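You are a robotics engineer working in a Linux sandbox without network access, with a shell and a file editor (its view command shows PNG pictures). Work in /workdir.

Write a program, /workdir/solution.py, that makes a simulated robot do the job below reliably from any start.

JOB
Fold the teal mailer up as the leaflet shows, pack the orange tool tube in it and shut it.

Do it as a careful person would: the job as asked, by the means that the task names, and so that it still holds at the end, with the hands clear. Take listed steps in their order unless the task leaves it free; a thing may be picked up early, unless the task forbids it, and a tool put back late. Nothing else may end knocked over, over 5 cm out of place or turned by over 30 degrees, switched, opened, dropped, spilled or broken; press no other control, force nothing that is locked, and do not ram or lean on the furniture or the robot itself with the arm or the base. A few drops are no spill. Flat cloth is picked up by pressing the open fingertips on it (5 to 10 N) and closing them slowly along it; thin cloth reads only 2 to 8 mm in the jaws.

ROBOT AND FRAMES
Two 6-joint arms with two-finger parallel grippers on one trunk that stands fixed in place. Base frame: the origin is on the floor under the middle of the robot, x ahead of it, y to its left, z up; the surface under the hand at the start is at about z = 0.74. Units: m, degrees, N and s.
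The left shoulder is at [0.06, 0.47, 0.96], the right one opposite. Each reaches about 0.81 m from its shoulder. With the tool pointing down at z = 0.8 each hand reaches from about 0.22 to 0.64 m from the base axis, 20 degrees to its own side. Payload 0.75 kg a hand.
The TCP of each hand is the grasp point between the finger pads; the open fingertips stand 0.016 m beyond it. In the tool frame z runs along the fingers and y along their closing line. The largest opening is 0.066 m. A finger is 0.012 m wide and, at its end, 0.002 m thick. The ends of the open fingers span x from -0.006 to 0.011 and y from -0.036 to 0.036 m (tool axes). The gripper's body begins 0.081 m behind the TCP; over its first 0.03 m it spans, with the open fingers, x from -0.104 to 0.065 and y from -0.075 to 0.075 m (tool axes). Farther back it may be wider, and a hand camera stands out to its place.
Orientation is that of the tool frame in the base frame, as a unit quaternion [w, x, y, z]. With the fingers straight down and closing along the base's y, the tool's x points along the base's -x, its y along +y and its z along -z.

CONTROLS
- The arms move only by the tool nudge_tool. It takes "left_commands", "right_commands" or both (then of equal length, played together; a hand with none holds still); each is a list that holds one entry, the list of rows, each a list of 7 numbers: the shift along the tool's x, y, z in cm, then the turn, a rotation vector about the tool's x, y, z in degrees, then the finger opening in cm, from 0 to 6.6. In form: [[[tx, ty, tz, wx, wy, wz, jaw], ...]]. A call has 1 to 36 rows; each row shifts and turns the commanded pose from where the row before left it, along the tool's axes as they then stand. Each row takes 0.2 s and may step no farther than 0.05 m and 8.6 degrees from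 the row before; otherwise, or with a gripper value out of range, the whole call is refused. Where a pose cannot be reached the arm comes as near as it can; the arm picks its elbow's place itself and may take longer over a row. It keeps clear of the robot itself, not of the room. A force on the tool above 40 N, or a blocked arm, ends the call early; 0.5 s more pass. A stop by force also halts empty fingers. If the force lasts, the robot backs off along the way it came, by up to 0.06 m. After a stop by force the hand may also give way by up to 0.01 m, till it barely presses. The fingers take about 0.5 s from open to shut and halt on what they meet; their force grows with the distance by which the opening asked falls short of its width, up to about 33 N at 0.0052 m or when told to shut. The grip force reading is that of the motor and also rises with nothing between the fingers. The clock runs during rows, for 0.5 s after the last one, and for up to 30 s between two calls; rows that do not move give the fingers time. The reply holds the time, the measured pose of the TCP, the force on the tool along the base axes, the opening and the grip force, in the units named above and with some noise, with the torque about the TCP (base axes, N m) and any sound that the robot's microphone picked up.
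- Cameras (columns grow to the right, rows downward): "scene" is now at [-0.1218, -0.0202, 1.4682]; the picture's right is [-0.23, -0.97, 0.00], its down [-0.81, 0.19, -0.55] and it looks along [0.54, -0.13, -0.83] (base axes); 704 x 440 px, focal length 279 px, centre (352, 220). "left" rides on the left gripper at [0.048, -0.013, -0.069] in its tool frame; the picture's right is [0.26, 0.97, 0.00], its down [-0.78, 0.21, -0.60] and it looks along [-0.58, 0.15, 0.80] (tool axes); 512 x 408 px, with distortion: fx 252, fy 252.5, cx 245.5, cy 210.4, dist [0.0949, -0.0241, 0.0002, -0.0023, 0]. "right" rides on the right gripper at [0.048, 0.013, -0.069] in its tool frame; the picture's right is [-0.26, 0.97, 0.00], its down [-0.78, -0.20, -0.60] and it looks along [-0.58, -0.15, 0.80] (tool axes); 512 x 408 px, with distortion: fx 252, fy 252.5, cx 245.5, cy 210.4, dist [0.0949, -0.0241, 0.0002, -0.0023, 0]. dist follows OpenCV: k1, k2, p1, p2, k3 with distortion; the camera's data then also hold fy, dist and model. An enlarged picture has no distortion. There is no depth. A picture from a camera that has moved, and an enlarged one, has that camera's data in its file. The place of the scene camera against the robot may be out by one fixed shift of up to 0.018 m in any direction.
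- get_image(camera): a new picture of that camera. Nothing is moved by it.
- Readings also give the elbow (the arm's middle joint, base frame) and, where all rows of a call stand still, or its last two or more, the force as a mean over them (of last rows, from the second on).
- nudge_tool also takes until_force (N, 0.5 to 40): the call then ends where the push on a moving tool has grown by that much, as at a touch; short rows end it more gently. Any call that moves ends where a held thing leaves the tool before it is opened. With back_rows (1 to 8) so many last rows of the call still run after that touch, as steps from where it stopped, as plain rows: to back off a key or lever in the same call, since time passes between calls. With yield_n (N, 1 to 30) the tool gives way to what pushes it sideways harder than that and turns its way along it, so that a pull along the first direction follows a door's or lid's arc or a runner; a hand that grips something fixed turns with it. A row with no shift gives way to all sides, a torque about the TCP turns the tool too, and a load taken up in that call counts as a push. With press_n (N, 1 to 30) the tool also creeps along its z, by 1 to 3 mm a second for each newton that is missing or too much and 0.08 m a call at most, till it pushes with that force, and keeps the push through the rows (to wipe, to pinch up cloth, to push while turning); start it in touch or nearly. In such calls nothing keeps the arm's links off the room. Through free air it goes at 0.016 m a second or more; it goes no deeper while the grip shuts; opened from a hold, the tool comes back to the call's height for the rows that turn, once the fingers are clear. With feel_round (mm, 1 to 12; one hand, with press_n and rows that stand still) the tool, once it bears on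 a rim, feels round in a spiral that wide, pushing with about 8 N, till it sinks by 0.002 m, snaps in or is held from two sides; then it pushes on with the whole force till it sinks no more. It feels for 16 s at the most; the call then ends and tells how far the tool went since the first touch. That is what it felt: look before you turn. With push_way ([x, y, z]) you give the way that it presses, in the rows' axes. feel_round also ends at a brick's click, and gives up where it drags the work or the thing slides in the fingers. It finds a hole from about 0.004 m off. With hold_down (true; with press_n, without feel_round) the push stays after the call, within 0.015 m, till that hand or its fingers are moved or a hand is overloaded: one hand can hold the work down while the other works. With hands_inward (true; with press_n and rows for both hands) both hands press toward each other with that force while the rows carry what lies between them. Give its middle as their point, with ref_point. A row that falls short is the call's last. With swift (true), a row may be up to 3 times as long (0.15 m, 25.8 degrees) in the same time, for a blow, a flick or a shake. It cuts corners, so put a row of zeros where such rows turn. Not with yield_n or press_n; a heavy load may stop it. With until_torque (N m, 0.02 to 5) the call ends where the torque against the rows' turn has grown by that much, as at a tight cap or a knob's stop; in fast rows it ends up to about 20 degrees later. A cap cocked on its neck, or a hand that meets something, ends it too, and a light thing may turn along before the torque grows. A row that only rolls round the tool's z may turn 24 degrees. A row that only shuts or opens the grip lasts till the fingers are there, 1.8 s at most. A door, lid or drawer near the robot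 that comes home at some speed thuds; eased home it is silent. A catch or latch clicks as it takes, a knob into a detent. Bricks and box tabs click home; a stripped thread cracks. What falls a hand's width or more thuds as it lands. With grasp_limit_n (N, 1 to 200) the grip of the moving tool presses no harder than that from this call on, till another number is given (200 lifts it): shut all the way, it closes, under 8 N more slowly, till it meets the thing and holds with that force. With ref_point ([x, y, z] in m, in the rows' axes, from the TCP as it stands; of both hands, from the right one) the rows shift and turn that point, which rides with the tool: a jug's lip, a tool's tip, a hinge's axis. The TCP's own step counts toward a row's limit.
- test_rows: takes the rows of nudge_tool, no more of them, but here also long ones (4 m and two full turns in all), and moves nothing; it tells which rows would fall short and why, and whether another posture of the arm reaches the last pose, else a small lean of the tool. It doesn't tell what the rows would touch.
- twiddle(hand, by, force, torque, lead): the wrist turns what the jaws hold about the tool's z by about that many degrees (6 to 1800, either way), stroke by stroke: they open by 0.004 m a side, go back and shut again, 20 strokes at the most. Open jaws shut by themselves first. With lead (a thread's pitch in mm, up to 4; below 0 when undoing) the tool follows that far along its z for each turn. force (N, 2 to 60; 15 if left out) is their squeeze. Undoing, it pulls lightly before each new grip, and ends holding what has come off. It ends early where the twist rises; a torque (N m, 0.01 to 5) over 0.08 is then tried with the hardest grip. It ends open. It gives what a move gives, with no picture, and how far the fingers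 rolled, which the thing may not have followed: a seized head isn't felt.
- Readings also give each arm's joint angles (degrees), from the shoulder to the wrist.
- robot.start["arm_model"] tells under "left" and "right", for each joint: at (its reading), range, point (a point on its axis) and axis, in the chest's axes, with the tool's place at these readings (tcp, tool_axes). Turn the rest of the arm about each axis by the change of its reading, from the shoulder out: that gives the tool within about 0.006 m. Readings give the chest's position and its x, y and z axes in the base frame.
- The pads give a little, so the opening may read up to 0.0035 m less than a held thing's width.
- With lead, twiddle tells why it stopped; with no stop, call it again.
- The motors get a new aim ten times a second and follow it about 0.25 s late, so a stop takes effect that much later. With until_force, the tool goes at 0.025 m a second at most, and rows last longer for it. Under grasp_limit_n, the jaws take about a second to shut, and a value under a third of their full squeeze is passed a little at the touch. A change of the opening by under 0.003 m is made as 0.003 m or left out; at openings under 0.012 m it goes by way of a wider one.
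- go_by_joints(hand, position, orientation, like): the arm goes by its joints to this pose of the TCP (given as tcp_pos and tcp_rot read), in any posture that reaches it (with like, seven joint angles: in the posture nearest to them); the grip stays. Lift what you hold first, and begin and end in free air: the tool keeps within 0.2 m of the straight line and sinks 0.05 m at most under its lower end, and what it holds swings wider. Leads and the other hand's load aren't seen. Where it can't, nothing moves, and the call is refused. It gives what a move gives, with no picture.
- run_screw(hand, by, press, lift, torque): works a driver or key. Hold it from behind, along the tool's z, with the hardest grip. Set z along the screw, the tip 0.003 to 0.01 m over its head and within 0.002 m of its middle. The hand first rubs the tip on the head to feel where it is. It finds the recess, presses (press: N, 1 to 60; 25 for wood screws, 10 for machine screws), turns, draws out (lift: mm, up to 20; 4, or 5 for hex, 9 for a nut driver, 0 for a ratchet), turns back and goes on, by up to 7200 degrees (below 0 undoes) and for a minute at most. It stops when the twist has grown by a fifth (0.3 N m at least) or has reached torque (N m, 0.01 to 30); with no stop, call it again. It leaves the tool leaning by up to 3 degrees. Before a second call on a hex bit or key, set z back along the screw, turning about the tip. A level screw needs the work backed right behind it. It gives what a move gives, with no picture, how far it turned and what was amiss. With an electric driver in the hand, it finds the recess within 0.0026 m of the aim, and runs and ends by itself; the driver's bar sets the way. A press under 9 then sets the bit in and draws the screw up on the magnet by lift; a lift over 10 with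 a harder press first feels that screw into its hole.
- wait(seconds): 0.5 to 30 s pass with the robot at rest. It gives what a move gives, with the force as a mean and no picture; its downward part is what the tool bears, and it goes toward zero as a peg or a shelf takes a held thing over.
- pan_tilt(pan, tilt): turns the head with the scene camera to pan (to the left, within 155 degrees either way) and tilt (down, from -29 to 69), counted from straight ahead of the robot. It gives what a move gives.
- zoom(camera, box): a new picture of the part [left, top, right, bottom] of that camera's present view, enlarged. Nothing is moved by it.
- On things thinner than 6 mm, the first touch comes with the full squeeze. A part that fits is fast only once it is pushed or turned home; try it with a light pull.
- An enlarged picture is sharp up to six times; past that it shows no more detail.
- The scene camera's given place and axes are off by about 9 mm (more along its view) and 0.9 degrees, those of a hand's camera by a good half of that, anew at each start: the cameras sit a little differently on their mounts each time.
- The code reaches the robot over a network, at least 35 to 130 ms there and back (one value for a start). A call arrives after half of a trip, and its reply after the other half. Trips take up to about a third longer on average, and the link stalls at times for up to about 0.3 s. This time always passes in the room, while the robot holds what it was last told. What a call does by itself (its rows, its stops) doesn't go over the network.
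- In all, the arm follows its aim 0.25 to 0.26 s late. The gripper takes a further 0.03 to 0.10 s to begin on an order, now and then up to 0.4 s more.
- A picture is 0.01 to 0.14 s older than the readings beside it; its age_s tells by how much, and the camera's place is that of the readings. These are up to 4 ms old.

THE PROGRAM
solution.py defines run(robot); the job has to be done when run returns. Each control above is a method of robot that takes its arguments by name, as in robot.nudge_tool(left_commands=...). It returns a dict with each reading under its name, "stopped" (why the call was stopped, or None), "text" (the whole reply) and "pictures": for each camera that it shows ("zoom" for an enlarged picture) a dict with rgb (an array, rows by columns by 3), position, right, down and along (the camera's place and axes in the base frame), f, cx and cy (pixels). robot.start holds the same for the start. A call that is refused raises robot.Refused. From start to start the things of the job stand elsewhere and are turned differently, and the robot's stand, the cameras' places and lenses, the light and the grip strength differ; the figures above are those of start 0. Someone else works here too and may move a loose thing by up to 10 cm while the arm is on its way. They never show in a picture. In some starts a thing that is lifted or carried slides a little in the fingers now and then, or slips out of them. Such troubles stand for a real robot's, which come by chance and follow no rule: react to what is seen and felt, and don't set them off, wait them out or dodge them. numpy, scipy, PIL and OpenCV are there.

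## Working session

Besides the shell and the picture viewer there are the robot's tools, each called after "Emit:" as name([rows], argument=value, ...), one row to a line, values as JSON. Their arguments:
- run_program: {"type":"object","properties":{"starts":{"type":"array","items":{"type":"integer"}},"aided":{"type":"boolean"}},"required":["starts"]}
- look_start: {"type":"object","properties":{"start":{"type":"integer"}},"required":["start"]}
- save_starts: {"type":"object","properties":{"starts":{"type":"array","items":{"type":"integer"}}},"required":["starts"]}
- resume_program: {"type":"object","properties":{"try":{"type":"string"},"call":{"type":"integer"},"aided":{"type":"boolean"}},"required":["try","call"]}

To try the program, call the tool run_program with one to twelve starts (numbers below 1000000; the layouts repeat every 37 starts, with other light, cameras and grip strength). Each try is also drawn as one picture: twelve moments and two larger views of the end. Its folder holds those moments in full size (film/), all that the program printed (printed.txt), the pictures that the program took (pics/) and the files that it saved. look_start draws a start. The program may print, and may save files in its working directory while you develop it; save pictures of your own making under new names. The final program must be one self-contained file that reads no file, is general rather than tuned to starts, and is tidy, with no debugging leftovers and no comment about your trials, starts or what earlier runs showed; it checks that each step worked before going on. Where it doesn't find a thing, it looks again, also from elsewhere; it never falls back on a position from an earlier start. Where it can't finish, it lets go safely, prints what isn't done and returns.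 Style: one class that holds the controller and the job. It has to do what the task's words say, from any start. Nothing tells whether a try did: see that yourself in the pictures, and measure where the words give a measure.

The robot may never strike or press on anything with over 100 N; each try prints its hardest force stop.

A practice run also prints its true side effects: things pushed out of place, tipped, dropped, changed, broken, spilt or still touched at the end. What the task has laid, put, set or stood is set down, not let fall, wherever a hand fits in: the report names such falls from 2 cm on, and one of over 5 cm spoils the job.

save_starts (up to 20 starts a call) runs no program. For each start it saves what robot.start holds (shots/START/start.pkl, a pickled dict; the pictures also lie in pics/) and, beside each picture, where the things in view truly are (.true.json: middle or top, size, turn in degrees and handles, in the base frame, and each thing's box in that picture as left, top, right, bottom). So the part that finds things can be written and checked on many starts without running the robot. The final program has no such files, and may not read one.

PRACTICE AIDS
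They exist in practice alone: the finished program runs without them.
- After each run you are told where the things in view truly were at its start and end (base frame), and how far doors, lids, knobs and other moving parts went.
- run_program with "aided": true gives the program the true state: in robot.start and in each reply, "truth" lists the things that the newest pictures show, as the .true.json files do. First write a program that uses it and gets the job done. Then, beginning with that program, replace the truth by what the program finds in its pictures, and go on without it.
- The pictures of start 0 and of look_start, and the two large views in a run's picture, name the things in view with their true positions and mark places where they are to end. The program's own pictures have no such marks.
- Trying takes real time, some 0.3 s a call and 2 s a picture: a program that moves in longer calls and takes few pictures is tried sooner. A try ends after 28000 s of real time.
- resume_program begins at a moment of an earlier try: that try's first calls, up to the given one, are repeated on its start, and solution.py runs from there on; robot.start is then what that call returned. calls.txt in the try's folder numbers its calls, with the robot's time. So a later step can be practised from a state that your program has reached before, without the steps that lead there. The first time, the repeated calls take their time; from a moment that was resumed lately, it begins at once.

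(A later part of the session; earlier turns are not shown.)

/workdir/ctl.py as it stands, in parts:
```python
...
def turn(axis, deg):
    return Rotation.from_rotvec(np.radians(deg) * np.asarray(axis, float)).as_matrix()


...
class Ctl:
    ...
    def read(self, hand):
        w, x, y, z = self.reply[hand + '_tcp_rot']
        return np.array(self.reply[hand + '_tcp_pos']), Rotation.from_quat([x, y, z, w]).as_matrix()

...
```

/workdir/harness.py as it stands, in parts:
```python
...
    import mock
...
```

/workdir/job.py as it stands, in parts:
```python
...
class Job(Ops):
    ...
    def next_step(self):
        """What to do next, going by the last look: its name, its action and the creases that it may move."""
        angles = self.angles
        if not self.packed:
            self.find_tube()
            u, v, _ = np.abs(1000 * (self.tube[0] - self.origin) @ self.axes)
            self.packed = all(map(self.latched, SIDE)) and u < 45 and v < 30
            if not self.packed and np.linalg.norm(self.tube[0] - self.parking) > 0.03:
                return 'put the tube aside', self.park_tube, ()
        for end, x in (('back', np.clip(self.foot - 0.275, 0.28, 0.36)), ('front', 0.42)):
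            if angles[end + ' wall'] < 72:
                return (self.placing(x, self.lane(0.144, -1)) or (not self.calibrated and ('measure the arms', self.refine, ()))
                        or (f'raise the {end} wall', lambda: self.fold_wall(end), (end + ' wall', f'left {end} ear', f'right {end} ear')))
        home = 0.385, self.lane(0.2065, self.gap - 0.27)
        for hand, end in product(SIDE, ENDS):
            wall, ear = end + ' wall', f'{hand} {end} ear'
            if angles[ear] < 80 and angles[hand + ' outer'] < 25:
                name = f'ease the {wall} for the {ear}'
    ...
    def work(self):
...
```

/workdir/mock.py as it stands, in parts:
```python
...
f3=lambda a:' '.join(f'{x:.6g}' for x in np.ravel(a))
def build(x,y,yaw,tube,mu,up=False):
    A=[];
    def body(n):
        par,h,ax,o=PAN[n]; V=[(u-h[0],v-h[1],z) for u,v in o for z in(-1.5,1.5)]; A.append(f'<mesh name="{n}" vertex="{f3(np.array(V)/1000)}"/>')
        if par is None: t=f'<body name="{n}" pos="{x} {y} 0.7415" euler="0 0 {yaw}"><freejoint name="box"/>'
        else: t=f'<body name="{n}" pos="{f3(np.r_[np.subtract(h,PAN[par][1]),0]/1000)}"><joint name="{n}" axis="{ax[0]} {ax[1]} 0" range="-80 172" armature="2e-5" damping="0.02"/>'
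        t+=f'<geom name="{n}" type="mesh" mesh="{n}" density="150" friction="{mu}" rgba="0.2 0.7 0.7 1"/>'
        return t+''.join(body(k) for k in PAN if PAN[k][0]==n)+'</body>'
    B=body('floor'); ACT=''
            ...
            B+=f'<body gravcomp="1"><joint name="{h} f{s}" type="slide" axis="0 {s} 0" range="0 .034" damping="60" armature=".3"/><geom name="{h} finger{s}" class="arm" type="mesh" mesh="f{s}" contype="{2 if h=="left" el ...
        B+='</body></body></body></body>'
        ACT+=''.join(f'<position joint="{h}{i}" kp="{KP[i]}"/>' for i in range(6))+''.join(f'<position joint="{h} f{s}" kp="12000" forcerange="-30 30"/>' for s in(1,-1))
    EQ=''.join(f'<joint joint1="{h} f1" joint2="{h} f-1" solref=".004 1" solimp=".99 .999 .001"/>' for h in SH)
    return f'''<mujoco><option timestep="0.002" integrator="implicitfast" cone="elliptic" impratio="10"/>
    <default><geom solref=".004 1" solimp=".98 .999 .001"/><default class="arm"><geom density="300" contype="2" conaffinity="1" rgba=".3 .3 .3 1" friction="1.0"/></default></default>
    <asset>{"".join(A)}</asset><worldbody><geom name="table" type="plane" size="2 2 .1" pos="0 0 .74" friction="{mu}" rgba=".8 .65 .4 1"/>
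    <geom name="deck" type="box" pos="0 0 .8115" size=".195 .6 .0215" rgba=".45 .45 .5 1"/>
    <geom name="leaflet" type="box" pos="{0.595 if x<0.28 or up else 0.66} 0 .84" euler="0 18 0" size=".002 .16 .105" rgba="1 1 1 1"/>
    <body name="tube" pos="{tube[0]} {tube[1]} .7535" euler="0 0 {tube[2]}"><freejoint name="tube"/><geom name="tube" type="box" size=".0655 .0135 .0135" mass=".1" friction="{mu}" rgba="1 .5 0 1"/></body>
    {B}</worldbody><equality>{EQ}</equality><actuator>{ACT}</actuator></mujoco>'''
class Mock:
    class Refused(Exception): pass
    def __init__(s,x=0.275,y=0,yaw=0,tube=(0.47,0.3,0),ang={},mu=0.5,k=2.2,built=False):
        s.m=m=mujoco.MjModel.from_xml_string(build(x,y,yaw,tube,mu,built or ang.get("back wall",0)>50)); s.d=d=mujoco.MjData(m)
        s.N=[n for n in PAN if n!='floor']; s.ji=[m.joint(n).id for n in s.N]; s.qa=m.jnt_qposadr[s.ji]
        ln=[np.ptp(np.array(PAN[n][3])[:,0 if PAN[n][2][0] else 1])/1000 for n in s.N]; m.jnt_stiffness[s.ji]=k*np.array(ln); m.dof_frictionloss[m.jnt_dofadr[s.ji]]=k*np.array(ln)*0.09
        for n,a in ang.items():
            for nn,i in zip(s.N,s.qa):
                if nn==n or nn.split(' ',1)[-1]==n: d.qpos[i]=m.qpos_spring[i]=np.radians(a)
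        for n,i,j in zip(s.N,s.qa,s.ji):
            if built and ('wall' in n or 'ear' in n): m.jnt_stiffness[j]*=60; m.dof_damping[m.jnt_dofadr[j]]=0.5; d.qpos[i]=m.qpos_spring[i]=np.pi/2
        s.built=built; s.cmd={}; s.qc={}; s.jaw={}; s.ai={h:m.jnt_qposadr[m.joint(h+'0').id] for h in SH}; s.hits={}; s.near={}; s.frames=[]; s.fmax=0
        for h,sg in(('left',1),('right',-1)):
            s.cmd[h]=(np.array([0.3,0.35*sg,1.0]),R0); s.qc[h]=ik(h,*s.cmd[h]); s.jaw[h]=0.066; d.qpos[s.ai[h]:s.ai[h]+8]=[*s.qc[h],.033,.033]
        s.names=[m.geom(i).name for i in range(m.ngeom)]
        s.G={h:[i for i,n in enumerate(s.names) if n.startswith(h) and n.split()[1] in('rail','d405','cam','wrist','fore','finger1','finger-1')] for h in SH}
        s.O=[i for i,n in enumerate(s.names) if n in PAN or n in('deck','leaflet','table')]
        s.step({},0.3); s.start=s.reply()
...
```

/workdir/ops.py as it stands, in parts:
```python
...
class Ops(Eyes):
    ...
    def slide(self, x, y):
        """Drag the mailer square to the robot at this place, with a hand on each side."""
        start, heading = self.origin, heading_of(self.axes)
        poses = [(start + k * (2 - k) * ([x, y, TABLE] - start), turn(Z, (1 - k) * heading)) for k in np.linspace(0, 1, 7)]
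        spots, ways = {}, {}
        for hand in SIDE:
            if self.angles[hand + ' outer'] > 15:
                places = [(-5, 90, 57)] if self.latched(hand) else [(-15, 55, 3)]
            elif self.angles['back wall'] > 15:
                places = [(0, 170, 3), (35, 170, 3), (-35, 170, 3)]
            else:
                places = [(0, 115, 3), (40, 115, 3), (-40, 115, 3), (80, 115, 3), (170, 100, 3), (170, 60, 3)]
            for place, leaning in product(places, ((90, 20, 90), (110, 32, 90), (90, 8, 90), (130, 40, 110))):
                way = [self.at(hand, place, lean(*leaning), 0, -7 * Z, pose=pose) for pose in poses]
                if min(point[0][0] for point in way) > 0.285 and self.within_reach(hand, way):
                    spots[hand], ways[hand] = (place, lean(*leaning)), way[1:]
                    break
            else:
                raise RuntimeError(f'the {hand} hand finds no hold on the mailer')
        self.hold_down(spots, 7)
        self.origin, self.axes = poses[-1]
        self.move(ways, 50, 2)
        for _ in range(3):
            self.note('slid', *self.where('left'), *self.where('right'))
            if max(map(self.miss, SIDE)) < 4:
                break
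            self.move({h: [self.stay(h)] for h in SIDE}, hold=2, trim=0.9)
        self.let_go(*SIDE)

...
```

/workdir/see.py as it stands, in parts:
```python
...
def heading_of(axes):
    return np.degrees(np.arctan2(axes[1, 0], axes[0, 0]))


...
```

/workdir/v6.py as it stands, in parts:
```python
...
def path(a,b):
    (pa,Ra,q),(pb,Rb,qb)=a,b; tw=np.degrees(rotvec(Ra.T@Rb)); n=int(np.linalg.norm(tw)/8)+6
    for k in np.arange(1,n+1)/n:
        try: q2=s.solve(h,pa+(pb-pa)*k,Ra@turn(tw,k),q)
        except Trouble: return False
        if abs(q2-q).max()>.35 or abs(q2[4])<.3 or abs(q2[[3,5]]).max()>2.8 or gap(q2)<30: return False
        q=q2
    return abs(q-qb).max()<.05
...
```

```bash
    def __init__(s,robot,n=0): s.r=robot; s.start=robot.start; s.Refused=robot.Refused; s.n=n; s.T={}; s.pics=0; s.heard=''; s.t=0; s.log=open('log.txt','a',buffering=1); s.top=0
    def __getattr__(s,name):
        f=getattr(s.r,name)
        def call(**k):
            try: r=f(**k)
            except s.Refused as e: s.log.write(f'REFUSED {name} {e}\n'); raise
            finally: s.n+=1
            s.t=r.get('t',s.t)
            if r.get('pictures'): s.T={mine(t['name']):t for t in r.get('truth',[])}; s.pics+=1
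            s.heard+=''.join(' '+l for l in r.get('text','').split('\n') if l.startswith('heard'))
            if r.get('stopped'): s.log.write(f"STOP #{s.n} {r['stopped'][:150]}\n")
            return r
        return call
class Dev(Job):
    mock=False; qh=None; shots=True; until=None; only=None; view={}
    def out(s,t):
        if s.mock: print(t)
        else: s.robot.log.write(f'#{s.robot.n} {s.robot.t:.0f}s {t}{s.robot.heard}\n'); s.robot.heard=''
    def truth(s): return {mine(t['name']):t for t in s.robot.reply()['truth']} if s.mock else s.robot.T
    def offs(s,origin,axes):
        m=s.truth().get('teal mailer')
        return f" M{(1000*axes.T@(np.array(m['centre'])-origin)-[0,0,1.5]).round().astype(int)} {(m['yaw']+90-heading_of(axes)+180)%360-180:.0f} t{m['tilt']}" if m else ''
    def seen(s,best):
        T=s.truth(); A=best[1]; t=f"look {1000*best[0][0][0]:.0f} {1000*best[0][0][1]:.0f} {heading_of(best[0][1]):.0f} sh{share(best):.2f} n{sum(best[2].values()):.0f}"+s.offs(*best[0])+' |'
        for n in PANELS:
            tr=T.get(n,{}).get('now')
            if abs(A[n])>4 or tr is not None and abs(tr)>4: t+=f" {ab(n)}={A[n]:.0f}"+(f"({tr:.0f})" if tr is not None and abs(tr-A[n])>1.5 else '' if tr is not None else '?')
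        s.out(t)
    def note(s,tag,*a,shot=0):
        if tag.startswith('STEP') and s.until and s.until(s,tag[5:]): raise StopIteration
        if tag=='DONE':
            if not s.mock: s.save(f'c{s.robot.n}')
            return
        if s.only and tag not in s.only and not tag.startswith('STEP'): return
        t=f"{tag} {' '.join(f'{x:.1f}' for x in a)}"
        if tag=='tube':
            x=s.truth().get('orange tool tube')
            if x: t+=f" true {1000*x['centre'][0]:.0f} {1000*x['centre'][1]:.0f} {x['yaw']:.0f} z{1000*x['centre'][2]-740:.0f} t{x['tilt']}"
        if shot and s.shots or s.mock:
            if not s.mock:
                tips=[s.true_tip(h)[0] for h in SIDE]; P=[s.origin+s.axes@c for c in block((-.06,-.09,0),(.06,.09,.05))]+[p+d for p in tips if np.linalg.norm(p-s.origin)<0.42 and p[2]<0.97 for d in block([-.03]*3,[.03]*3)]
                s.picture(np.array(P))
            t+=' | '+' '.join(f"{ab(k)}={x['now']:.0f}" for k,x in sorted(s.truth().items()) if k in PANELS and abs(x.get('now',0))>2.5)+' |'+s.offs(s.origin,s.axes)
        for h in SIDE:
            e=1000*s.axes.T@(s.true_tip(h)[0]-s.goal[h][0])
            if np.linalg.norm(e)>3.5: t+=f' {h[0]}err{e.round().astype(int)}'
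        if s.mock:
            t+=' '+s.robot.report()+(' '+str(np.degrees(s.goal[s.qh][2]).round().astype(int)) if s.qh else '')
            if shot: s.robot.shot(tag,**s.view)
        s.out(t)
    def save(s,name):
        d={k:v for k,v in s.__dict__.items() if k not in('robot','until')}; d['sights']=[] if s.calibrated else s.sights; d['reply']={k:v for k,v in s.reply.items() if k!='pictures'}
        pickle.dump(d,open(name+'.pkl','wb'))
    @classmethod
    def load(k,robot,path):
        s=k.__new__(k); s.__dict__.update(pickle.load(open(path,'rb'))); s.robot=robot; return s
def go(robot,state=None,until=None,shots=True,before=None):
    """whole job, or from a saved state 'runs/NNN_startX/cN'"""
    r=Spy(robot,int(state.split('/c')[-1]) if state else 0); s=Dev.load(r,f'/workdir/{state}.pkl') if state else Dev(r); s.until=until; s.shots=shots
    try:
        if not state: s.survey(); s.note('DONE')
        if before: before(s)
        s.work(); print('FINISHED',r.t)
    except StopIteration: print('until',r.n)
    except (RuntimeError,robot.Refused) as e: print('FAILED',e); s.back_off()
    print({k:v for k,v in s.tries.items() if v>1})
class MockDev(Dev):
    mock=True; DROOP=0
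    def look(s,*c,**k):
        T=s.truth(); t=T['teal mailer']; s.origin=np.array([*t['centre'][:2],0.74]); s.axes=turn(Z,t['yaw']+90); s.angles.update({k:x['now'] for k,x in T.items() if 'now' in x})
    def spot_tube(s,near,lifted=0):
        t=s.truth()['orange tool tube']; return np.array([*t['centre'][:2],0.74]),turn(Z,t['yaw'])
    def find_tube(s): s.tube=s.spot_tube(0)
def mocked(view={},gap=0.218,foot=0.62,**kw):
    import mock
    r=mock.Mock(**kw); s=MockDev(r); s.view=view; s.gap=gap; s.foot=foot; s.parking=np.array([0.49,min(gap+.24,.41),.74]); s.calibrated=True
    for h in SIDE: s.jump(h,s.home(h,REST))
    s.look(); s.find_tube(); return s
E
sed -n '/^def clearance/,$p' harness_v1.py | sed 's/Trouble/RuntimeError/; s/^def search(/def leans(/' >> harness.py
cat > t20.py <<'E'
from harness import *
import sys
for kw in (dict(x=.24,y=-.04,yaw=24,tube=(.45,.14,-14)),dict(x=.40,y=-.08,yaw=-37,tube=(.59,.01,170)),dict(x=.26,y=.13,yaw=37,tube=(.57,.0,50)),dict(x=.24,y=-.16,yaw=-37,tube=(.51,.07,-139))):
    s=mocked(**kw); s.only=('took','slid'); s.qh='left'; s.until=lambda s,n:'wall' in n
    try: s.work()
    except StopIteration: print('->',s.origin,heading_of(s.axes),s.tube[0],heading_of(s.tube[1]),s.robot.report())
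E
OMP_NUM_THREADS=1 python t20.py 2>&1 | cut -c1-220
```

```text
STEP put the tube aside  |  | M[0 0 0] 0 t0 lerr[ 3 -1 -3] rerr[ 3 -2 -3] T[0 0 1] [tube|tuck flap 1] [-15  -5 112   0  70   0]
took 27.0 |  | M[0 0 0] 0 t0 lerr[-3  1 -5] rerr[ 3 -2 -3] T[0 0 7] [tube|tuck flap 7] [L f1|tube 15] [L f-1|tube 15] [-40  45  78   0  57 153]
STEP slide the mailer  |  | M[0 0 0] 0 t0 rerr[ 3 -2 -3] T[0 0 0] [L f1|tube 15] [L f-1|tube 15] [-15  -5 112   0  51 156]
slid 155.0 92.4 4.6 -5.2 118.3 6.5 |  | M[-57 -16   0] 14 t0 lerr[-15  -8   2] rerr[-5 -3  3] T[-7  1 19] [L f1|L wing 21] [L f-1|L wing 15] [R f1|R outer 21] [R f-1|R outer 28] [leaflet|tuck flap 43] [L f1|lid 25] [L f-
slid 162.6 91.6 4.6 -1.3 115.7 4.7 |  | M[-57  -3   0] 11 t0 lerr[-7 -8  2] T[-5  2 33] [leaflet|tuck flap 8] [L f1|tuck flap 13] [L f-1|tuck flap 12] [leaflet|L rail 21] [R f1|R outer 6] [R f-1|R outer 6] NEAR [L rail|l
slid 163.4 90.5 4.6 -0.6 114.8 4.7 |  | M[-57  -3   0] 11 t0 lerr[ -7 -10   2] T[-2 -3 31] [leaflet|tuck flap 8] [leaflet|L rail 33] [L f1|tuck flap 10] [L f-1|tuck flap 9] [R f1|R outer 8] [R f-1|R outer 8] NEAR [L rail
STEP slide the mailer  |  | M[0 0 0] 0 t0 T[0 0 0] [leaflet|tuck flap 9] [leaflet|L rail 43] [L f1|tuck flap 7] [L f-1|tuck flap 7] [R f1|R outer 9] [R f-1|R outer 9] NEAR [L rail|leaflet -0] [ -15   -5  112  -21   53 -1
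slid 15.3 108.3 4.5 0.2 115.3 4.9 | bw=15 l=6 t=-79 | M[-23  -5   0] 10 t0 lerr[-25  -7   2] T[-14   6  32] [L f1|L outer 32] [L f-1|L outer 23] [R f1|R outer 20] [R f-1|R outer 23] [leaflet|tuck flap 19] [L back ear|L f
slid 28.3 106.8 4.6 0.4 115.6 4.9 | bw=21 t=-88 | M[-13  -4   0] 9 t0 lerr[-12  -8   2] T[-16   1  35] [leaflet|tuck flap 17] [L back ear|L f1 22] [L back ear|L f-1 13] [L f1|L outer 30] [L f-1|L outer 30] [R f1|R outer 
slid 36.5 108.2 4.7 0.1 114.3 4.9 | bw=27 l=-6 t=-91 | M[-8 -1  0] 7 t0 lerr[-3 -7  2] T[-14  -4  33] [leaflet|tuck flap 10] [L back ear|L f1 19] [L back ear|L f-1 11] [L f1|L outer 15] [L f-1|L outer 15] [R f1|R outer 2
STEP slide the mailer  | bw=18 t=-59 | M[0 0 0] 0 t0 T[0 0 0] [leaflet|tuck flap 10] [L back ear|L f1 18] [L back ear|L f-1 10] [L f1|L outer 11] [L f-1|L outer 12] [R f1|R outer 4] [R f-1|R outer 4] [ -15   -5  112  -28
slid -1.8 174.4 4.1 -5.7 162.9 4.2 | bw=25 t=-80 | M[-7 11  0] -0 t0 lerr[-2  4  1] rerr[-6  7  1] T[-16  13  71] [leaflet|tuck flap 3] [R f1|R inner 18] [R f-1|R inner 19] [L f1|L inner 23] [L f-1|L inner 22] [-38  29 1
slid 0.3 170.3 4.2 -0.3 166.6 4.3 | bw=26 li=3 lt=-3 t=-81 | M[-5  9  0] 0 t0 rerr[0 3 1] T[-13  15  59] [leaflet|tuck flap 5] [L f1|L inner 25] [L f-1|L inner 24] [R f1|R inner 15] [R f-1|R inner 16] [-38  29 118 -38  2
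STEP slide the mailer  | bw=19 l=3 t=-59 | M[0 0 1] 0 t1 T[0 0 0] [leaflet|tuck flap 4] [L f1|L inner 9] [L f-1|L inner 9] [R f1|R inner 7] [R f-1|R inner 7] [-15  -5 112 -36  27 -96]
slid -7.4 171.0 4.1 -7.2 164.7 4.2 | bw=24 li=3 lt=-3 t=-75 | M[-11   5   1] 0 t0 lerr[-7  1  1] rerr[-7  5  1] T[-2  0  4] [leaflet|tuck flap 2] [L f1|L inner 29] [L f-1|L inner 25] [R f1|R inner 19] [R f-1|R inner 20] 
slid -0.7 168.6 4.3 -0.4 167.2 4.2 | bw=25 t=-79 | M[-7  5  0] 0 t0 T[-23  10  74] [leaflet|tuck flap 3] [L f1|L inner 28] [L f-1|L inner 26] [R f1|R inner 19] [R f-1|R inner 20] [-38  29 118 -38  26 -94]
STEP slide the mailer  | bw=19 l=3 t=-59 | M[0 0 1] 0 t1 T[0 0 0] [leaflet|tuck flap 3] [L f1|L inner 2] [L f-1|L inner 2] [R f1|R inner 2] [R f-1|R inner 2] [-15  -5 112 -36  27 -96]
slid -8.3 169.5 4.1 -8.1 165.5 4.2 | bw=24 t=-76 | M[-11   3   0] 0 t0 lerr[-8 -1  1] rerr[-8  4  1] T[-2  0  4] [leaflet|tuck flap 2] [L f1|L inner 30] [L f-1|L inner 25] [R f1|R inner 20] [R f-1|R inner 23] [-38  29 11
slid -1.3 167.9 4.3 -0.8 167.3 4.3 | bw=25 t=-80 | M[-8  3  0] 0 t0 T[-26   2  86] [leaflet|tuck flap 2] [L f1|L inner 26] [L f-1|L inner 24] [R f1|R inner 20] [R f-1|R inner 21] [-38  29 118 -38  26 -94]
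STEP slide the mailer  | bw=18 t=-59 | M[0 0 0] 0 t0 T[0 0 0] [leaflet|tuck flap 2] [L f1|L inner 8] [L f-1|L inner 8] [R f1|R inner 9] [R f-1|R inner 9] [-15  -5 112 -36  27 -96]
slid -8.6 168.7 4.1 -8.0 166.4 4.1 | bw=23 t=-79 | M[-12   2   1] 0 t0 lerr[-9 -1  1] rerr[-8  4  1] T[-2  0  4] [leaflet|tuck flap 2] [L f1|L inner 27] [L f-1|L inner 23] [R f1|R inner 21] [R f-1|R inner 24] [-38  29 11
slid -1.6 167.7 4.3 -0.9 167.4 4.3 | bw=25 l=-3 t=-82 | M[-9  2  1] 0 t0 T[-1  1  3] [leaflet|tuck flap 2] [L f1|L inner 26] [L f-1|L inner 24] [R f1|R inner 21] [R f-1|R inner 22] [-38  29 118 -38  26 -94]
STEP slide the mailer  | bw=17 t=-59 | M[0 0 0] 0 t0 T[0 0 0] [leaflet|tuck flap 2] [L f1|L inner 2] [L f-1|L inner 2] [R f1|R inner 2] [R f-1|R inner 2] [-15  -5 112 -36  27 -96]
slid -8.8 168.3 4.1 -7.9 167.0 4.1 | bw=23 l=-3 t=-80 | M[-13   1   0] 0 t0 lerr[-9 -2  1] rerr[-8  3  1] T[-25   0  82] [leaflet|tuck flap 3] [L f1|L inner 26] [L f-1|L inner 23] [R f1|R inner 21] [R f-1|R inner 23] [-3
slid -1.7 167.6 4.3 -1.0 167.6 4.3 | bw=24 l=-5 t=-82 | M[-11   1   0] 0 t0 T[0 0 3] [leaflet|tuck flap 3] [L f1|L inner 26] [L f-1|L inner 24] [R f1|R inner 22] [R f-1|R inner 23] [-38  29 118 -38  26 -94]
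STEP slide the mailer  | bw=16 t=-60 | M[0 0 0] 0 t0 T[0 0 0] [leaflet|tuck flap 3] [L f1|L inner 2] [L f-1|L inner 2] [R f1|R inner 2] [R f-1|R inner 2] [-15  -5 112 -36  27 -96]
slid -8.6 168.0 4.1 -8.2 167.3 4.1 | bw=23 l=-4 t=-81 | M[-13   1   1] 0 t0 lerr[-9 -2  1] rerr[-8  3  1] T[-2  0  4] [leaflet|tuck flap 3] [L f1|L inner 26] [L f-1|L inner 23] [R f1|R inner 22] [R f-1|R inner 25] [-38  
slid -1.5 167.6 4.3 -1.2 167.6 4.3 | bw=24 l=-5 t=-82 | M[-12   1   0] 0 t0 T[-27   0  85] [leaflet|tuck flap 3] [L f1|L inner 23] [L f-1|L inner 22] [R f1|R inner 21] [R f-1|R inner 22] [-38  29 118 -38  26 -94]
STEP slide the mailer  | bw=16 t=-60 | M[0 0 0] 0 t0 T[0 0 0] [leaflet|tuck flap 2] [L f1|L inner 5] [L f-1|L inner 5] [R f1|R inner 7] [R f-1|R inner 7] [-15  -5 112 -36  27 -96]
slid -8.7 167.8 4.1 -8.1 167.5 4.1 | bw=23 l=-4 t=-81 | M[-13   0   1] 0 t0 lerr[-9 -2  1] rerr[-8  2  1] T[-25   0  82] [leaflet|tuck flap 3] [L f1|L inner 25] [L f-1|L inner 23] [R f1|R inner 22] [R f-1|R inner 24] [-3
slid -1.5 167.6 4.3 -1.1 167.7 4.3 | bw=24 l=-5 t=-82 | M[-12   0   0] 0 t0 T[0 0 3] [leaflet|tuck flap 2] [L f1|L inner 25] [L f-1|L inner 23] [R f1|R inner 22] [R f-1|R inner 24] [-38  29 118 -38  26 -94]
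STEP slide the mailer  | bw=16 t=-60 | M[0 0 0] 0 t0 T[0 0 0] [leaflet|tuck flap 2] [L f1|L inner 2] [L f-1|L inner 2] [R f1|R inner 2] [R f-1|R inner 2] [-15  -5 112 -36  27 -96]
slid -8.4 167.9 4.1 -8.4 167.4 4.1 | bw=22 l=-5 t=-81 | M[-13   0   1] 0 t0 lerr[-8 -2  1] rerr[-8  3  1] T[-24   0  76] [leaflet|tuck flap 2] [L f1|L inner 26] [L f-1|L inner 22] [R f1|R inner 22] [R f-1|R inner 25] [-3
slid -1.4 167.7 4.3 -1.3 167.6 4.3 | bw=23 l=-6 t=-82 | M[-12   0   1] 0 t0 T[-28   1  86] [leaflet|tuck flap 2] [L f1|L inner 25] [L f-1|L inner 23] [R f1|R inner 23] [R f-1|R inner 24] [-38  29 118 -38  26 -94]
STEP slide the mailer  | bw=16 t=-60 | M[0 0 0] 0 t0 T[0 0 0] [leaflet|tuck flap 2] [L f1|L inner 5] [L f-1|L inner 5] [R f1|R inner 7] [R f-1|R inner 7] [-15  -5 112 -36  27 -96]
slid -8.6 167.6 4.1 -8.2 167.7 4.1 | bw=22 l=-5 t=-81 | M[-14   0   1] 0 t0 lerr[-9 -2  1] rerr[-8  2  1] T[-24   0  81] [leaflet|tuck flap 2] [L f1|L inner 22] [L f-1|L inner 19] [R f1|R inner 20] [R f-1|R inner 22] [-3
slid -1.4 167.6 4.3 -1.2 167.7 4.3 | bw=23 l=-6 t=-82 | M[-12   0   1] 0 t0 T[-26   0  81] [leaflet|tuck flap 2] [L f1|L inner 24] [L f-1|L inner 22] [R f1|R inner 22] [R f-1|R inner 23] [-38  29 118 -38  26 -94]
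STEP slide the mailer  | bw=16 t=-60 | M[0 0 0] 0 t0 T[0 0 0] [leaflet|tuck flap 2] [L f1|L inner 2] [L f-1|L inner 2] [R f1|R inner 2] [R f-1|R inner 2] [-15  -5 112 -36  27 -96]
slid -8.7 167.6 4.1 -8.2 167.7 4.1 | bw=22 l=-5 t=-81 | M[-14   0   1] 0 t0 lerr[-9 -2  1] rerr[-8  2  1] T[-2  0  4] [leaflet|tuck flap 2] [L f1|L inner 25] [L f-1|L inner 23] [R f1|R inner 22] [R f-1|R inner 25] [-38  
slid -1.5 167.5 4.3 -1.2 167.7 4.3 | bw=23 l=-6 t=-82 | M[-12   0   1] 0 t0 T[-26   0  81] [leaflet|tuck flap 2] [L f1|L inner 25] [L f-1|L inner 23] [R f1|R inner 23] [R f-1|R inner 24] [-38  29 118 -38  26 -94]
STEP slide the mailer  | bw=16 t=-60 | M[0 0 0] 0 t0 T[0 0 0] [leaflet|tuck flap 2] [L f1|L inner 5] [L f-1|L inner 5] [R f1|R inner 6] [R f-1|R inner 6] [-15  -5 112 -36  27 -96]
slid -8.6 167.7 4.1 -8.1 167.7 4.1 | bw=22 l=-5 t=-81 | M[-13   0   1] 0 t0 lerr[-9 -2  1] rerr[-8  2  1] T[-24   0  81] [leaflet|tuck flap 2] [L f1|L inner 22] [L f-1|L inner 19] [R f1|R inner 19] [R f-1|R inner 22] [-3
slid -1.5 167.5 4.3 -1.1 167.7 4.3 | bw=23 l=-6 t=-82 | M[-12   0   1] 0 t0 T[-27   1  82] [leaflet|tuck flap 2] [L f1|L inner 23] [L f-1|L inner 22] [R f1|R inner 22] [R f-1|R inner 23] [-38  29 118 -38  26 -94]
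STEP slide the mailer  | bw=16 t=-60 | M[0 0 0] 0 t0 T[0 0 0] [leaflet|tuck flap 2] [L f1|L inner 5] [L f-1|L inner 5] [R f1|R inner 7] [R f-1|R inner 7] [-15  -5 112 -36  27 -96]
slid -8.5 167.7 4.1 -8.3 167.6 4.1 | bw=22 l=-5 t=-81 | M[-14   0   1] 0 t0 lerr[-9 -2  1] rerr[-8  2  1] T[-2  0  4] [leaflet|tuck flap 2] [L f1|L inner 24] [L f-1|L inner 22] [R f1|R inner 21] [R f-1|R inner 24] [-38  
slid -1.4 167.6 4.3 -1.2 167.6 4.3 | bw=23 l=-6 t=-82 | M[-12   0   1] 0 t0 T[0 0 3] [leaflet|tuck flap 2] [L f1|L inner 24] [L f-1|L inner 23] [R f1|R inner 22] [R f-1|R inner 24] [-38  29 118 -38  26 -94]
STEP slide the mailer  | bw=16 t=-60 | M[0 0 0] 0 t0 T[0 0 0] [leaflet|tuck flap 2] [L f1|L inner 2] [L f-1|L inner 2] [R f1|R inner 2] [R f-1|R inner 2] [-15  -5 112 -36  27 -96]
slid -8.2 167.8 4.1 -8.5 167.5 4.1 | bw=22 l=-5 t=-81 | M[-13   0   1] 0 t0 lerr[-8 -2  1] rerr[-9  2  1] T[-25   0  84] [leaflet|tuck flap 2] [L f1|L inner 25] [L f-1|L inner 23] [R f1|R inner 23] [R f-1|R inner 25] [-3
slid -1.2 167.7 4.3 -1.4 167.5 4.3 | bw=23 l=-6 t=-82 | M[-12   0   1] 0 t0 T[-27   0  83] [leaflet|tuck flap 2] [L f1|L inner 24] [L f-1|L inner 23] [R f1|R inner 22] [R f-1|R inner 24] [-38  29 118 -38  26 -94]
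STEP slide the mailer  | bw=16 t=-60 | M[0 0 0] 0 t0 T[0 0 0] [leaflet|tuck flap 2] [L f1|L inner 7] [L f-1|L inner 7] [R f1|R inner 5] [R f-1|R inner 5] [-15  -5 112 -36  27 -96]
slid -8.5 167.7 4.1 -8.4 167.6 4.1 | bw=22 l=-5 t=-81 | M[-14   0   1] 0 t0 lerr[-8 -2  1] rerr[-8  2  1] T[-24   0  78] [leaflet|tuck flap 2] [L f1|L inner 26] [L f-1|L inner 22] [R f1|R inner 22] [R f-1|R inner 26] [-3
slid -1.4 167.6 4.3 -1.3 167.6 4.3 | bw=23 l=-6 t=-82 | M[-12   0   1] 0 t0 T[-27   0  84] [leaflet|tuck flap 2] [L f1|L inner 23] [L f-1|L inner 22] [R f1|R inner 22] [R f-1|R inner 23] [-38  29 118 -38  26 -94]
STEP slide the mailer  | bw=16 t=-60 | M[0 0 0] 0 t0 T[0 0 0] [leaflet|tuck flap 2] [L f1|L inner 5] [L f-1|L inner 5] [R f1|R inner 5] [R f-1|R inner 5] [-15  -5 112 -36  27 -96]
Traceback (most recent call last):
  File "/workdir/t20.py", line 5, in <module>
    try: s.work()
         ~~~~~~^^
  File "/workdir/job.py", line 85, in work
    raise RuntimeError(f'could not {name}')
RuntimeError: could not slide the mailer
```

```bash
cd /workdir
sed -i 's/def build(x,y,yaw,tube,mu,up=False):/def build(x,y,yaw,tube,mu,foot):/; s/{0.595 if x<0.28 or up else 0.66}/{foot+0.034}/; s/built=False):/built=False,foot=0.62):/; s/build(x,y,yaw,tube,mu,built or ang.get("back wall",0)>50)/build(x,y,yaw,tube,mu,foot)/' mock.py
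sed -i 's/r=mock.Mock(\*\*kw); s=MockDev/r=mock.Mock(foot=foot,**kw); s=MockDev/' harness.py
cat > t20.py <<'E'
from harness import *
import sys
for kw in (dict(x=.24,y=-.04,yaw=24,tube=(.45,.14,-14),foot=.555),dict(x=.40,y=-.08,yaw=-37,tube=(.59,.01,170),foot=.69),dict(x=.26,y=.13,yaw=37,tube=(.55,.0,50),foot=.62),dict(x=.24,y=-.16,yaw=-37,tube=(.51,.07,-139),foot=.58)):
    s=mocked(**kw); s.out=lambda t:None; s.until=lambda s,n:'wall' in n or sum(s.tries.values())>5
    log=[]; s.out=log.append
    try: s.work()
    except StopIteration: pass
    import re
    print('->',dict(s.tries),s.origin,round(heading_of(s.axes),1),s.tube[0],round(heading_of(s.tube[1])),{m for l in log for m in re.findall(r'\[[^\]]*(?:leaflet|deck|table|rail|cam|d405)[^\]]*\]',l)})
E
OMP_NUM_THREADS=1 python t20.py 2>&1 | cut -c1-420 | head -20
```

```text
-> {'put the tube aside': 1, 'slide the mailer': 1, 'raise the back wall': 1} [ 0.2802 -0.0043  0.74  ] 2.3 [0.4891 0.4118 0.74  ] 16 set()
-> {'put the tube aside': 1, 'slide the mailer': 2, 'raise the back wall': 1} [0.3648 0.0001 0.74  ] -1.5 [0.4904 0.4116 0.74  ] -160 set()
-> {'put the tube aside': 2, 'slide the mailer': 2, 'raise the back wall': 1} [0.348  0.0028 0.74  ] -0.1 [0.487  0.4131 0.74  ] 50 {'[leaflet|tuck flap 3]'}
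-> {'put the tube aside': 1, 'slide the mailer': 2, 'raise the back wall': 1} [ 0.3081 -0.0027  0.74  ] -0.2 [0.4875 0.4113 0.74  ] -109 {'[leaflet|tuck flap 12]'}
```

```bash
cd /workdir && python - <<'E'
s=open('ops.py').read()
s=s.replace('''        poses = [(start + k * (2 - k) * ([x, y, TABLE] - start), turn(Z, (1 - k) * heading)) for k in np.linspace(0, 1, 7)]
''','''        early = np.sign(start[0] - x)      # turn it where it is farthest from the leaflet
        poses = [(start + (k + early * k * (1 - k)) * ([x, y, TABLE] - start), turn(Z, (1 - k) * heading))
                 for k in np.linspace(0, 1, 7)]
''')
open('ops.py','w').write(s)
s=open('job.py').read().replace('self.foot - 0.275','self.foot - 0.285'); open('job.py','w').write(s)
E
cat > solution.py <<'E'
import sys; sys.path.insert(0,'/workdir')
from harness import *
def run(robot):
    go(robot)
E
```

```text
(no output)
```

Emit:
run_program(starts=[1,2,4,7], aided=true)

```text
start 1: the program ran to its end; ended at 240 s after 150 calls; force stops 0; side effects: none; picture: runs/057_start1/film.png
truly, at the start (base frame, m): teal mailer middle [0.359, -0.017, 0.741], turned -93.0 degrees; orange tool tube middle [0.469, 0.235, 0.753], turned -21.0 degrees; teal mailer inside top [0.363, -0.017, 0.743], turned -93.0 degrees; teal mailer front wall middle [0.277, -0.013, 0.741], turned to 0.0 degrees (shut 90.0, open 0.0); teal mailer right front ear middle [0.272, -0.127, 0.741], turned to -0.0 degrees (shut 90.0, open 0.0); teal mailer right outer wall middle [0.353, -0.136, 0.741], turned to -0.0 degrees (shut 90.0, open 0.0); teal mailer right wall top middle [0.352, -0.166, 0.741], turned to 0.0 degrees (shut 90.0, open 0.0); teal mailer right inner wall middle [0.35,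 -0.196, 0.741], turned to 0.0 degrees (shut 90.0, open 0.0); teal mailer left front ear middle [0.283, 0.102, 0.741], turned to -0.0 degrees (shut 90.0, open 0.0); teal mailer right back ear middle [0.435, -0.135, 0.741], turned to 0.0 degrees (shut 90.0, open 0.0); teal mailer back wall middle [0.442, -0.021, 0.741], turned to -0.0 degrees (shut 90.0, open 0.0); teal mailer left inner wall middle [0.368, 0.162, 0.741], turned to 0.0 degrees (shut 90.0, open 0.0); teal mailer left wall top middle [0.367, 0.133, 0.741], turned to 0.0 degrees (shut 90.0, open 0.0); teal mailer left outer wall middle [0.365, 0.103, 0.741], turned to -0.0 degrees (shut 90.0, open 0.0); teal mailer left back ear middle [0.446, 0.094, 0.741], turned to 0.0 degrees (shut 90.0, open 0.0); red hose plug middle [0.284, -0.319, 0.747], turned 0.0 degrees
truly, at the end (base frame, m): teal mailer middle [0.354, 0.091, 0.783], turned -80.0 degrees; orange tool tube middle [0.479, 0.409, 0.753], turned 8.0 degrees; teal mailer inside top [0.357, 0.091, 0.781], turned -80.0 degrees; yellow hose plug middle [0.374, -0.339, 0.747], turned 0.0 degrees; blue hose plug middle [0.329, -0.344, 0.747], turned 0.0 degrees; red hose plug middle [0.284, -0.319, 0.747], turned 0.0 degrees; teal mailer left front ear middle [0.277, 0.193, 0.841], turned to 0.0 degrees (shut 90.0, open 0.0); teal mailer front wall middle [0.297, 0.08, 0.842], turned to 0.8 degrees (shut 90.0, open 0.0); green hose plug middle [0.239, -0.449, 0.747], turned 0.0 degrees; teal mailer left outer wall middle [0.332, 0.209, 0.783], turned to 0.2 degrees (shut 90.0, open 0.0); teal mailer left wall top middle [0.327, 0.238, 0.783], turned to 0.8 degrees (shut 90.0, open 0.0); teal mailer left inner wall middle [0.323, 0.267, 0.783],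 turned to 0.5 degrees (shut 90.0, open 0.0); hose chart middle [0.657, -0.575, 0.873], turned -90.0 degrees; teal mailer left back ear middle [0.397, 0.214, 0.748], turned to 15.3 degrees (shut 90.0, open 0.0); teal mailer right front ear middle [0.318, -0.032, 0.842], turned to 1.0 degrees (shut 90.0, open 0.0); teal mailer left lid wing middle [0.482, 0.216, 0.742], turned to -0.3 degrees (shut 90.0, open 0.0)
truly, parts that move: teal mailer front wall turns from 90 (shut) to 0 (open) degrees: 0 at the start, 0 to 0.8 on the way, 0.8 at the end; teal mailer right front ear turns from 90 (shut) to 0 (open) degrees: -0 at the start, -0 to 1 on the way, 1 at the end; teal mailer right outer wall turns from 90 (shut) to 0 (open) degrees: -0 at the start, -0.1 to 0.1 on the way, 0 at the end; teal mailer right wall top turns from 90 (shut) to 0 (open) degrees: 0 at the start, 0 to 0.6 on the way, 0.5 at the end; teal mailer right inner wall turns from 90 (shut) to 0 (open) degrees: 0 at the start, 0 to 0 on the way, -0 at the end; teal mailer left front ear turns from 90 (shut) to 0 (open) degrees: -0 at the start, -0 to 0.1 on the way, 0 at the end; teal mailer right back ear turns from 90 (shut) to 0 (open) degrees: 0 at the start, 0 to 0 on the way, 0 at the end; teal mailer back wall turns from 90 (shut) to 0 (open) degrees: -0 at the start, -0 to 91.5 on the way, 57 at the end
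While trying to raise the back wall: the left back ear did not come up
While trying to raise the back wall: the left hand cannot reach [0.405 0.07  0.781]
FAILED the mailer is not to be seen
{'raise the back wall': 2}

start 2: the program ran to its end; ended at 57 s after 44 calls; force stops 0; side effects: none; picture: runs/057_start2/film.png
truly, at the start (base frame, m): teal mailer middle [0.255, -0.02, 0.742], turned -112.0 degrees; orange tool tube middle [0.431, 0.122, 0.755], turned 177.0 degrees; teal mailer inside top [0.258, -0.022, 0.743], turned -112.0 degrees; teal mailer right lid wing middle [0.371, -0.176, 0.741], turned to 0.0 degrees (shut 90.0, open 0.0); teal mailer lid middle [0.407, -0.081, 0.742], turned to -0.0 degrees (shut 90.0, open 0.0); teal mailer tuck flap middle [0.48, -0.11, 0.742], turned to -0.0 degrees (shut 90.0, open 0.0); teal mailer right back ear middle [0.288, -0.157, 0.741], turned to 0.0 degrees (shut 90.0, open 0.0); teal mailer back wall middle [0.332, -0.051, 0.742], turned to 0.0 degrees (shut 90.0, open 0.0); teal mailer left inner wall middle [0.321, 0.146, 0.742], turned to 0.0 degrees (shut 90.0, open 0.0); teal mailer left wall top middle [0.31, 0.119, 0.742], turned to -0.0 degrees (shut 90.0, open 0.0); teal mailer left outer wall middle [0.299, 0.091, 0.742], turned to -0.0 degrees (shut 90.0, open 0.0); teal mailer left back ear middle [0.373, 0.056, 0.742], turned to 0.0 degrees (shut 90.0, open 0.0); teal mailer left lid wing middle [0.446, 0.013, 0.742], turned to 0.0 degrees (shut 90.0, open 0.0); teal mailer left front ear middle [0.221, 0.117, 0.742], turned to -0.0 degrees (shut 90.0, open 0.0); teal mailer right outer wall middle [0.21, -0.132, 0.742], turned to -0.0 degrees (shut 90.0, open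 0.0); teal mailer right inner wall middle [0.188, -0.187, 0.742], turned to -0.0 degrees (shut 90.0, open 0.0)
truly, at the end (base frame, m): teal mailer middle [0.255, -0.02, 0.742], turned -112.0 degrees; orange tool tube middle [0.494, 0.406, 0.753], turned -153.0 degrees; teal mailer inside top [0.258, -0.022, 0.743], turned -112.0 degrees; pin block middle [0.378, 0.585, 0.752], turned -90.0 degrees; teal mailer left inner wall middle [0.321, 0.146, 0.742], turned to 0.0 degrees (shut 90.0, open 0.0); teal mailer left wall top middle [0.31, 0.119, 0.742], turned to -0.0 degrees (shut 90.0, open 0.0); teal mailer left outer wall middle [0.299, 0.091, 0.742], turned to -0.0 degrees (shut 90.0, open 0.0); teal mailer left back ear middle [0.373, 0.056, 0.742], turned to 0.0 degrees (shut 90.0, open 0.0); hose chart middle [0.657, -0.675, 0.873], turned -90.0 degrees; teal mailer left front ear middle [0.221, 0.117, 0.742], turned to -0.0 degrees (shut 90.0, open 0.0); drilled hub middle [0.339, 0.688, 0.754], turned -110.0 degrees; teal mailer left lid wing middle [0.446, 0.013, 0.742], turned to 0.0 degrees (shut 90.0, open 0.0); yellow hose plug middle [0.374, -0.439, 0.747], turned 0.0 degrees
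truly, parts that move: teal mailer right lid wing turns from 90 (shut) to 0 (open) degrees: 0 at the start, 0 to 0 on the way, 0 at the end; teal mailer lid turns from 90 (shut) to 0 (open) degrees: -0 at the start, -0 to -0 on the way, 0 at the end; teal mailer tuck flap turns from 90 (shut) to 0 (open) degrees: -0 at the start, -0 to -0 on the way, -0 at the end; teal mailer right back ear turns from 90 (shut) to 0 (open) degrees: 0 at the start, 0 to 0 on the way, 0 at the end; teal mailer back wall turns from 90 (shut) to 0 (open) degrees: 0 at the start, 0 to 0 on the way, 0 at the end; teal mailer left inner wall turns from 90 (shut) to 0 (open) degrees: 0 at the start, 0 to 0 on the way, 0 at the end; teal mailer left wall top turns from 90 (shut) to 0 (open) degrees: -0 at the start, -0 to -0 on the way, -0 at the end; teal mailer left outer wall turns from 90 (shut) to 0 (open) degrees: -0 at the start, -0 to -0 on the way, -0 at the end
FAILED the tube is not to be seen
{}

start 4: the program ran to its end; ended at 95 s after 56 calls; force stops 0; side effects: none; picture: runs/057_start4/film.png
truly, at the start (base frame, m): teal mailer middle [0.338, -0.158, 0.741], turned -99.0 degrees; orange tool tube middle [0.588, 0.007, 0.753], turned 170.0 degrees; teal mailer inside top [0.342, -0.158, 0.743], turned -99.0 degrees; drilled hub middle [0.439, 0.588, 0.754], turned -110.0 degrees; pin block middle [0.478, 0.485, 0.752], turned -90.0 degrees; studded hub middle [0.457, 0.867, 0.764], turned -76.0 degrees; teal mailer right outer wall middle [0.319, -0.276, 0.741], turned to -0.0 degrees (shut 90.0, open 0.0); teal mailer right wall top middle [0.315, -0.306, 0.741], turned to 0.0 degrees (shut 90.0, open 0.0); teal mailer right back ear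 middle [0.401, -0.284, 0.741], turned to 0.0 degrees (shut 90.0, open 0.0); teal mailer right inner wall middle [0.31, -0.335, 0.741], turned to 0.0 degrees (shut 90.0, open 0.0); teal mailer right front ear middle [0.24, -0.258, 0.741], turned to -0.0 degrees (shut 90.0, open 0.0); teal mailer back wall middle [0.421, -0.171, 0.741], turned to -0.0 degrees (shut 90.0, open 0.0); teal mailer front wall middle [0.257, -0.145, 0.741], turned to 0.0 degrees (shut 90.0, open 0.0); teal mailer right lid wing middle [0.486, -0.284, 0.741], turned to 0.0 degrees (shut 90.0, open 0.0); bushed flex ring middle [0.568, 0.855, 0.746], turned -65.0 degrees; teal mailer lid middle [0.501, -0.184, 0.741], turned to -0.0 degrees (shut 90.0, open 0.0)
truly, at the end (base frame, m): teal mailer middle [0.338, -0.158, 0.741], turned -99.0 degrees; orange tool tube middle [0.588, 0.007, 0.753], turned 170.0 degrees; teal mailer inside top [0.342, -0.158, 0.743], turned -99.0 degrees; pin block middle [0.478, 0.485, 0.752], turned -90.0 degrees; drilled hub middle [0.439, 0.588, 0.754], turned -110.0 degrees; yellow hose plug middle [0.475, -0.539, 0.747], turned 0.0 degrees; blue hose plug middle [0.43, -0.544, 0.747], turned 0.0 degrees; teal mailer right lid wing middle [0.486, -0.284, 0.741], turned to 0.0 degrees (shut 90.0, open 0.0); red hose plug middle [0.385, -0.519, 0.747], turned 0.0 degrees
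truly, parts that move: teal mailer right outer wall turns from 90 (shut) to 0 (open) degrees: -0 at the start, -0 to -0 on the way, -0 at the end; teal mailer right wall top turns from 90 (shut) to 0 (open) degrees: 0 at the start, 0 to 0 on the way, 0 at the end; teal mailer right back ear turns from 90 (shut) to 0 (open) degrees: 0 at the start, 0 to 0 on the way, 0 at the end; teal mailer right inner wall turns from 90 (shut) to 0 (open) degrees: 0 at the start, 0 to 0 on the way, 0 at the end; teal mailer right front ear turns from 90 (shut) to 0 (open) degrees: -0 at the start, -0 to -0 on the way, -0 at the end; teal mailer back wall turns from 90 (shut) to 0 (open) degrees: -0 at the start, -0 to -0 on the way, -0 at the end; teal mailer front wall turns from 90 (shut) to 0 (open) degrees: 0 at the start, 0 to 0 on the way, 0 at the end; teal mailer right lid wing turns from 90 (shut) to 0 (open) degrees: 0 at the start, 0 to 0 on the way, 0 at the end
While trying to put the tube aside: the tube has been moved
While trying to put the tube aside: the tube has been moved
While trying to put the tube aside: the tube has been moved
While trying to put the tube aside: the tube has been moved
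While trying to put the tube aside: the tube has been moved
FAILED could not put the tube aside
{'put the tube aside': 6}

start 7: the program ran to its end; ended at 269 s after 166 calls; force stops 0; side effects: none; picture: runs/057_start7/film.png
truly, at the start (base frame, m): teal mailer middle [0.402, -0.082, 0.741], turned -127.0 degrees; orange tool tube middle [0.518, 0.199, 0.753], turned 27.0 degrees; teal mailer inside top [0.405, -0.084, 0.743], turned -127.0 degrees; teal mailer right outer wall middle [0.33, -0.178, 0.741], turned to -0.0 degrees (shut 90.0, open 0.0); teal mailer right wall top middle [0.312, -0.202, 0.741], turned to 0.0 degrees (shut 90.0, open 0.0); teal mailer right front ear middle [0.268, -0.125, 0.741], turned to -0.0 degrees (shut 90.0, open 0.0); teal mailer right inner wall middle [0.294, -0.225, 0.741], turned to 0.0 degrees (shut 90.0, open 0.0); teal mailer right back ear middle [0.398, -0.223, 0.741], turned to 0.0 degrees (shut 90.0, open 0.0); teal mailer front wall middle [0.336, -0.032, 0.741], turned to 0.0 degrees (shut 90.0, open 0.0); teal mailer back wall middle [0.468, -0.132, 0.741], turned to -0.0 degrees (shut 90.0, open 0.0); teal mailer right lid wing middle [0.474, -0.262, 0.741], turned to 0.0 degrees (shut 90.0, open 0.0); teal mailer left front ear middle [0.405, 0.059, 0.741], turned to -0.0 degrees (shut 90.0, open 0.0); red hose plug middle [0.334, -0.369, 0.747], turned 0.0 degrees; teal mailer lid middle [0.533, -0.18, 0.741], turned to -0.0 degrees (shut 90.0, open 0.0); teal mailer left outer wall middle [0.474, 0.014, 0.741], turned to -0.0 degrees (shut 90.0, open 0.0); blue hose plug middle [0.379, -0.394, 0.747], turned 0.0 degrees
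truly, at the end (base frame, m): teal mailer middle [0.336, 0.087, 0.782], turned -85.0 degrees; orange tool tube middle [0.485, 0.408, 0.753], turned 57.0 degrees; teal mailer inside top [0.34, 0.088, 0.78], turned -85.0 degrees; yellow hose plug middle [0.424, -0.389, 0.747], turned 0.0 degrees; blue hose plug middle [0.379, -0.394, 0.747], turned 0.0 degrees; red hose plug middle [0.334, -0.369, 0.747], turned 0.0 degrees; teal mailer left front ear middle [0.27, 0.197, 0.841], turned to 0.6 degrees (shut 90.0, open 0.0); green hose plug middle [0.289, -0.499, 0.747], turned 0.0 degrees; teal mailer front wall middle [0.278, 0.082, 0.841], turned to 0.6 degrees (shut 90.0, open 0.0); teal mailer left outer wall middle [0.326, 0.207, 0.782], turned to 0.5 degrees (shut 90.0, open 0.0); teal mailer left wall top middle [0.324, 0.237, 0.783], turned to 0.7 degrees (shut 90.0, open 0.0); teal mailer left inner wall middle [0.322, 0.266, 0.783], turned to 0.5 degrees (shut 90.0, open 0.0); teal mailer right inner wall middle [0.352, -0.091, 0.783], turned to 0.1 degrees (shut 90.0, open 0.0); teal mailer left back ear middle [0.391, 0.206, 0.747], turned to 11.5 degrees (shut 90.0, open 0.0); teal mailer left lid wing middle [0.476, 0.201, 0.742], turned to -0.2 degrees (shut 90.0, open 0.0); teal mailer lid middle [0.483, 0.1, 0.742], turned to -0.2 degrees (shut 90.0, open 0.0)
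truly, parts that move: teal mailer right outer wall turns from 90 (shut) to 0 (open) degrees: -0 at the start, -0.1 to 0.2 on the way, 0.2 at the end; teal mailer right wall top turns from 90 (shut) to 0 (open) degrees: 0 at the start, 0 to 0.7 on the way, 0.6 at the end; teal mailer right front ear turns from 90 (shut) to 0 (open) degrees: -0 at the start, -0 to 0.1 on the way, 0.1 at the end; teal mailer right inner wall turns from 90 (shut) to 0 (open) degrees: 0 at the start, 0 to 0.1 on the way, 0.1 at the end; teal mailer right back ear turns from 90 (shut) to 0 (open) degrees: 0 at the start, 0 to 0.1 on the way, 0.1 at the end; teal mailer front wall turns from 90 (shut) to 0 (open) degrees: 0 at the start, 0 to 0.6 on the way, 0.6 at the end; teal mailer back wall turns from 90 (shut) to 0 (open) degrees: -0 at the start, -0 to 92 on the way, 45.4 at the end; teal mailer right lid wing turns from 90 (shut) to 0 (open) degrees: 0 at the start, 0 to 0 on the way, 0 at the end
While trying to raise the back wall: the left hand cannot reach [0.392 0.075 0.782]
FAILED the mailer is not to be seen
{'slide the mailer': 4}
```

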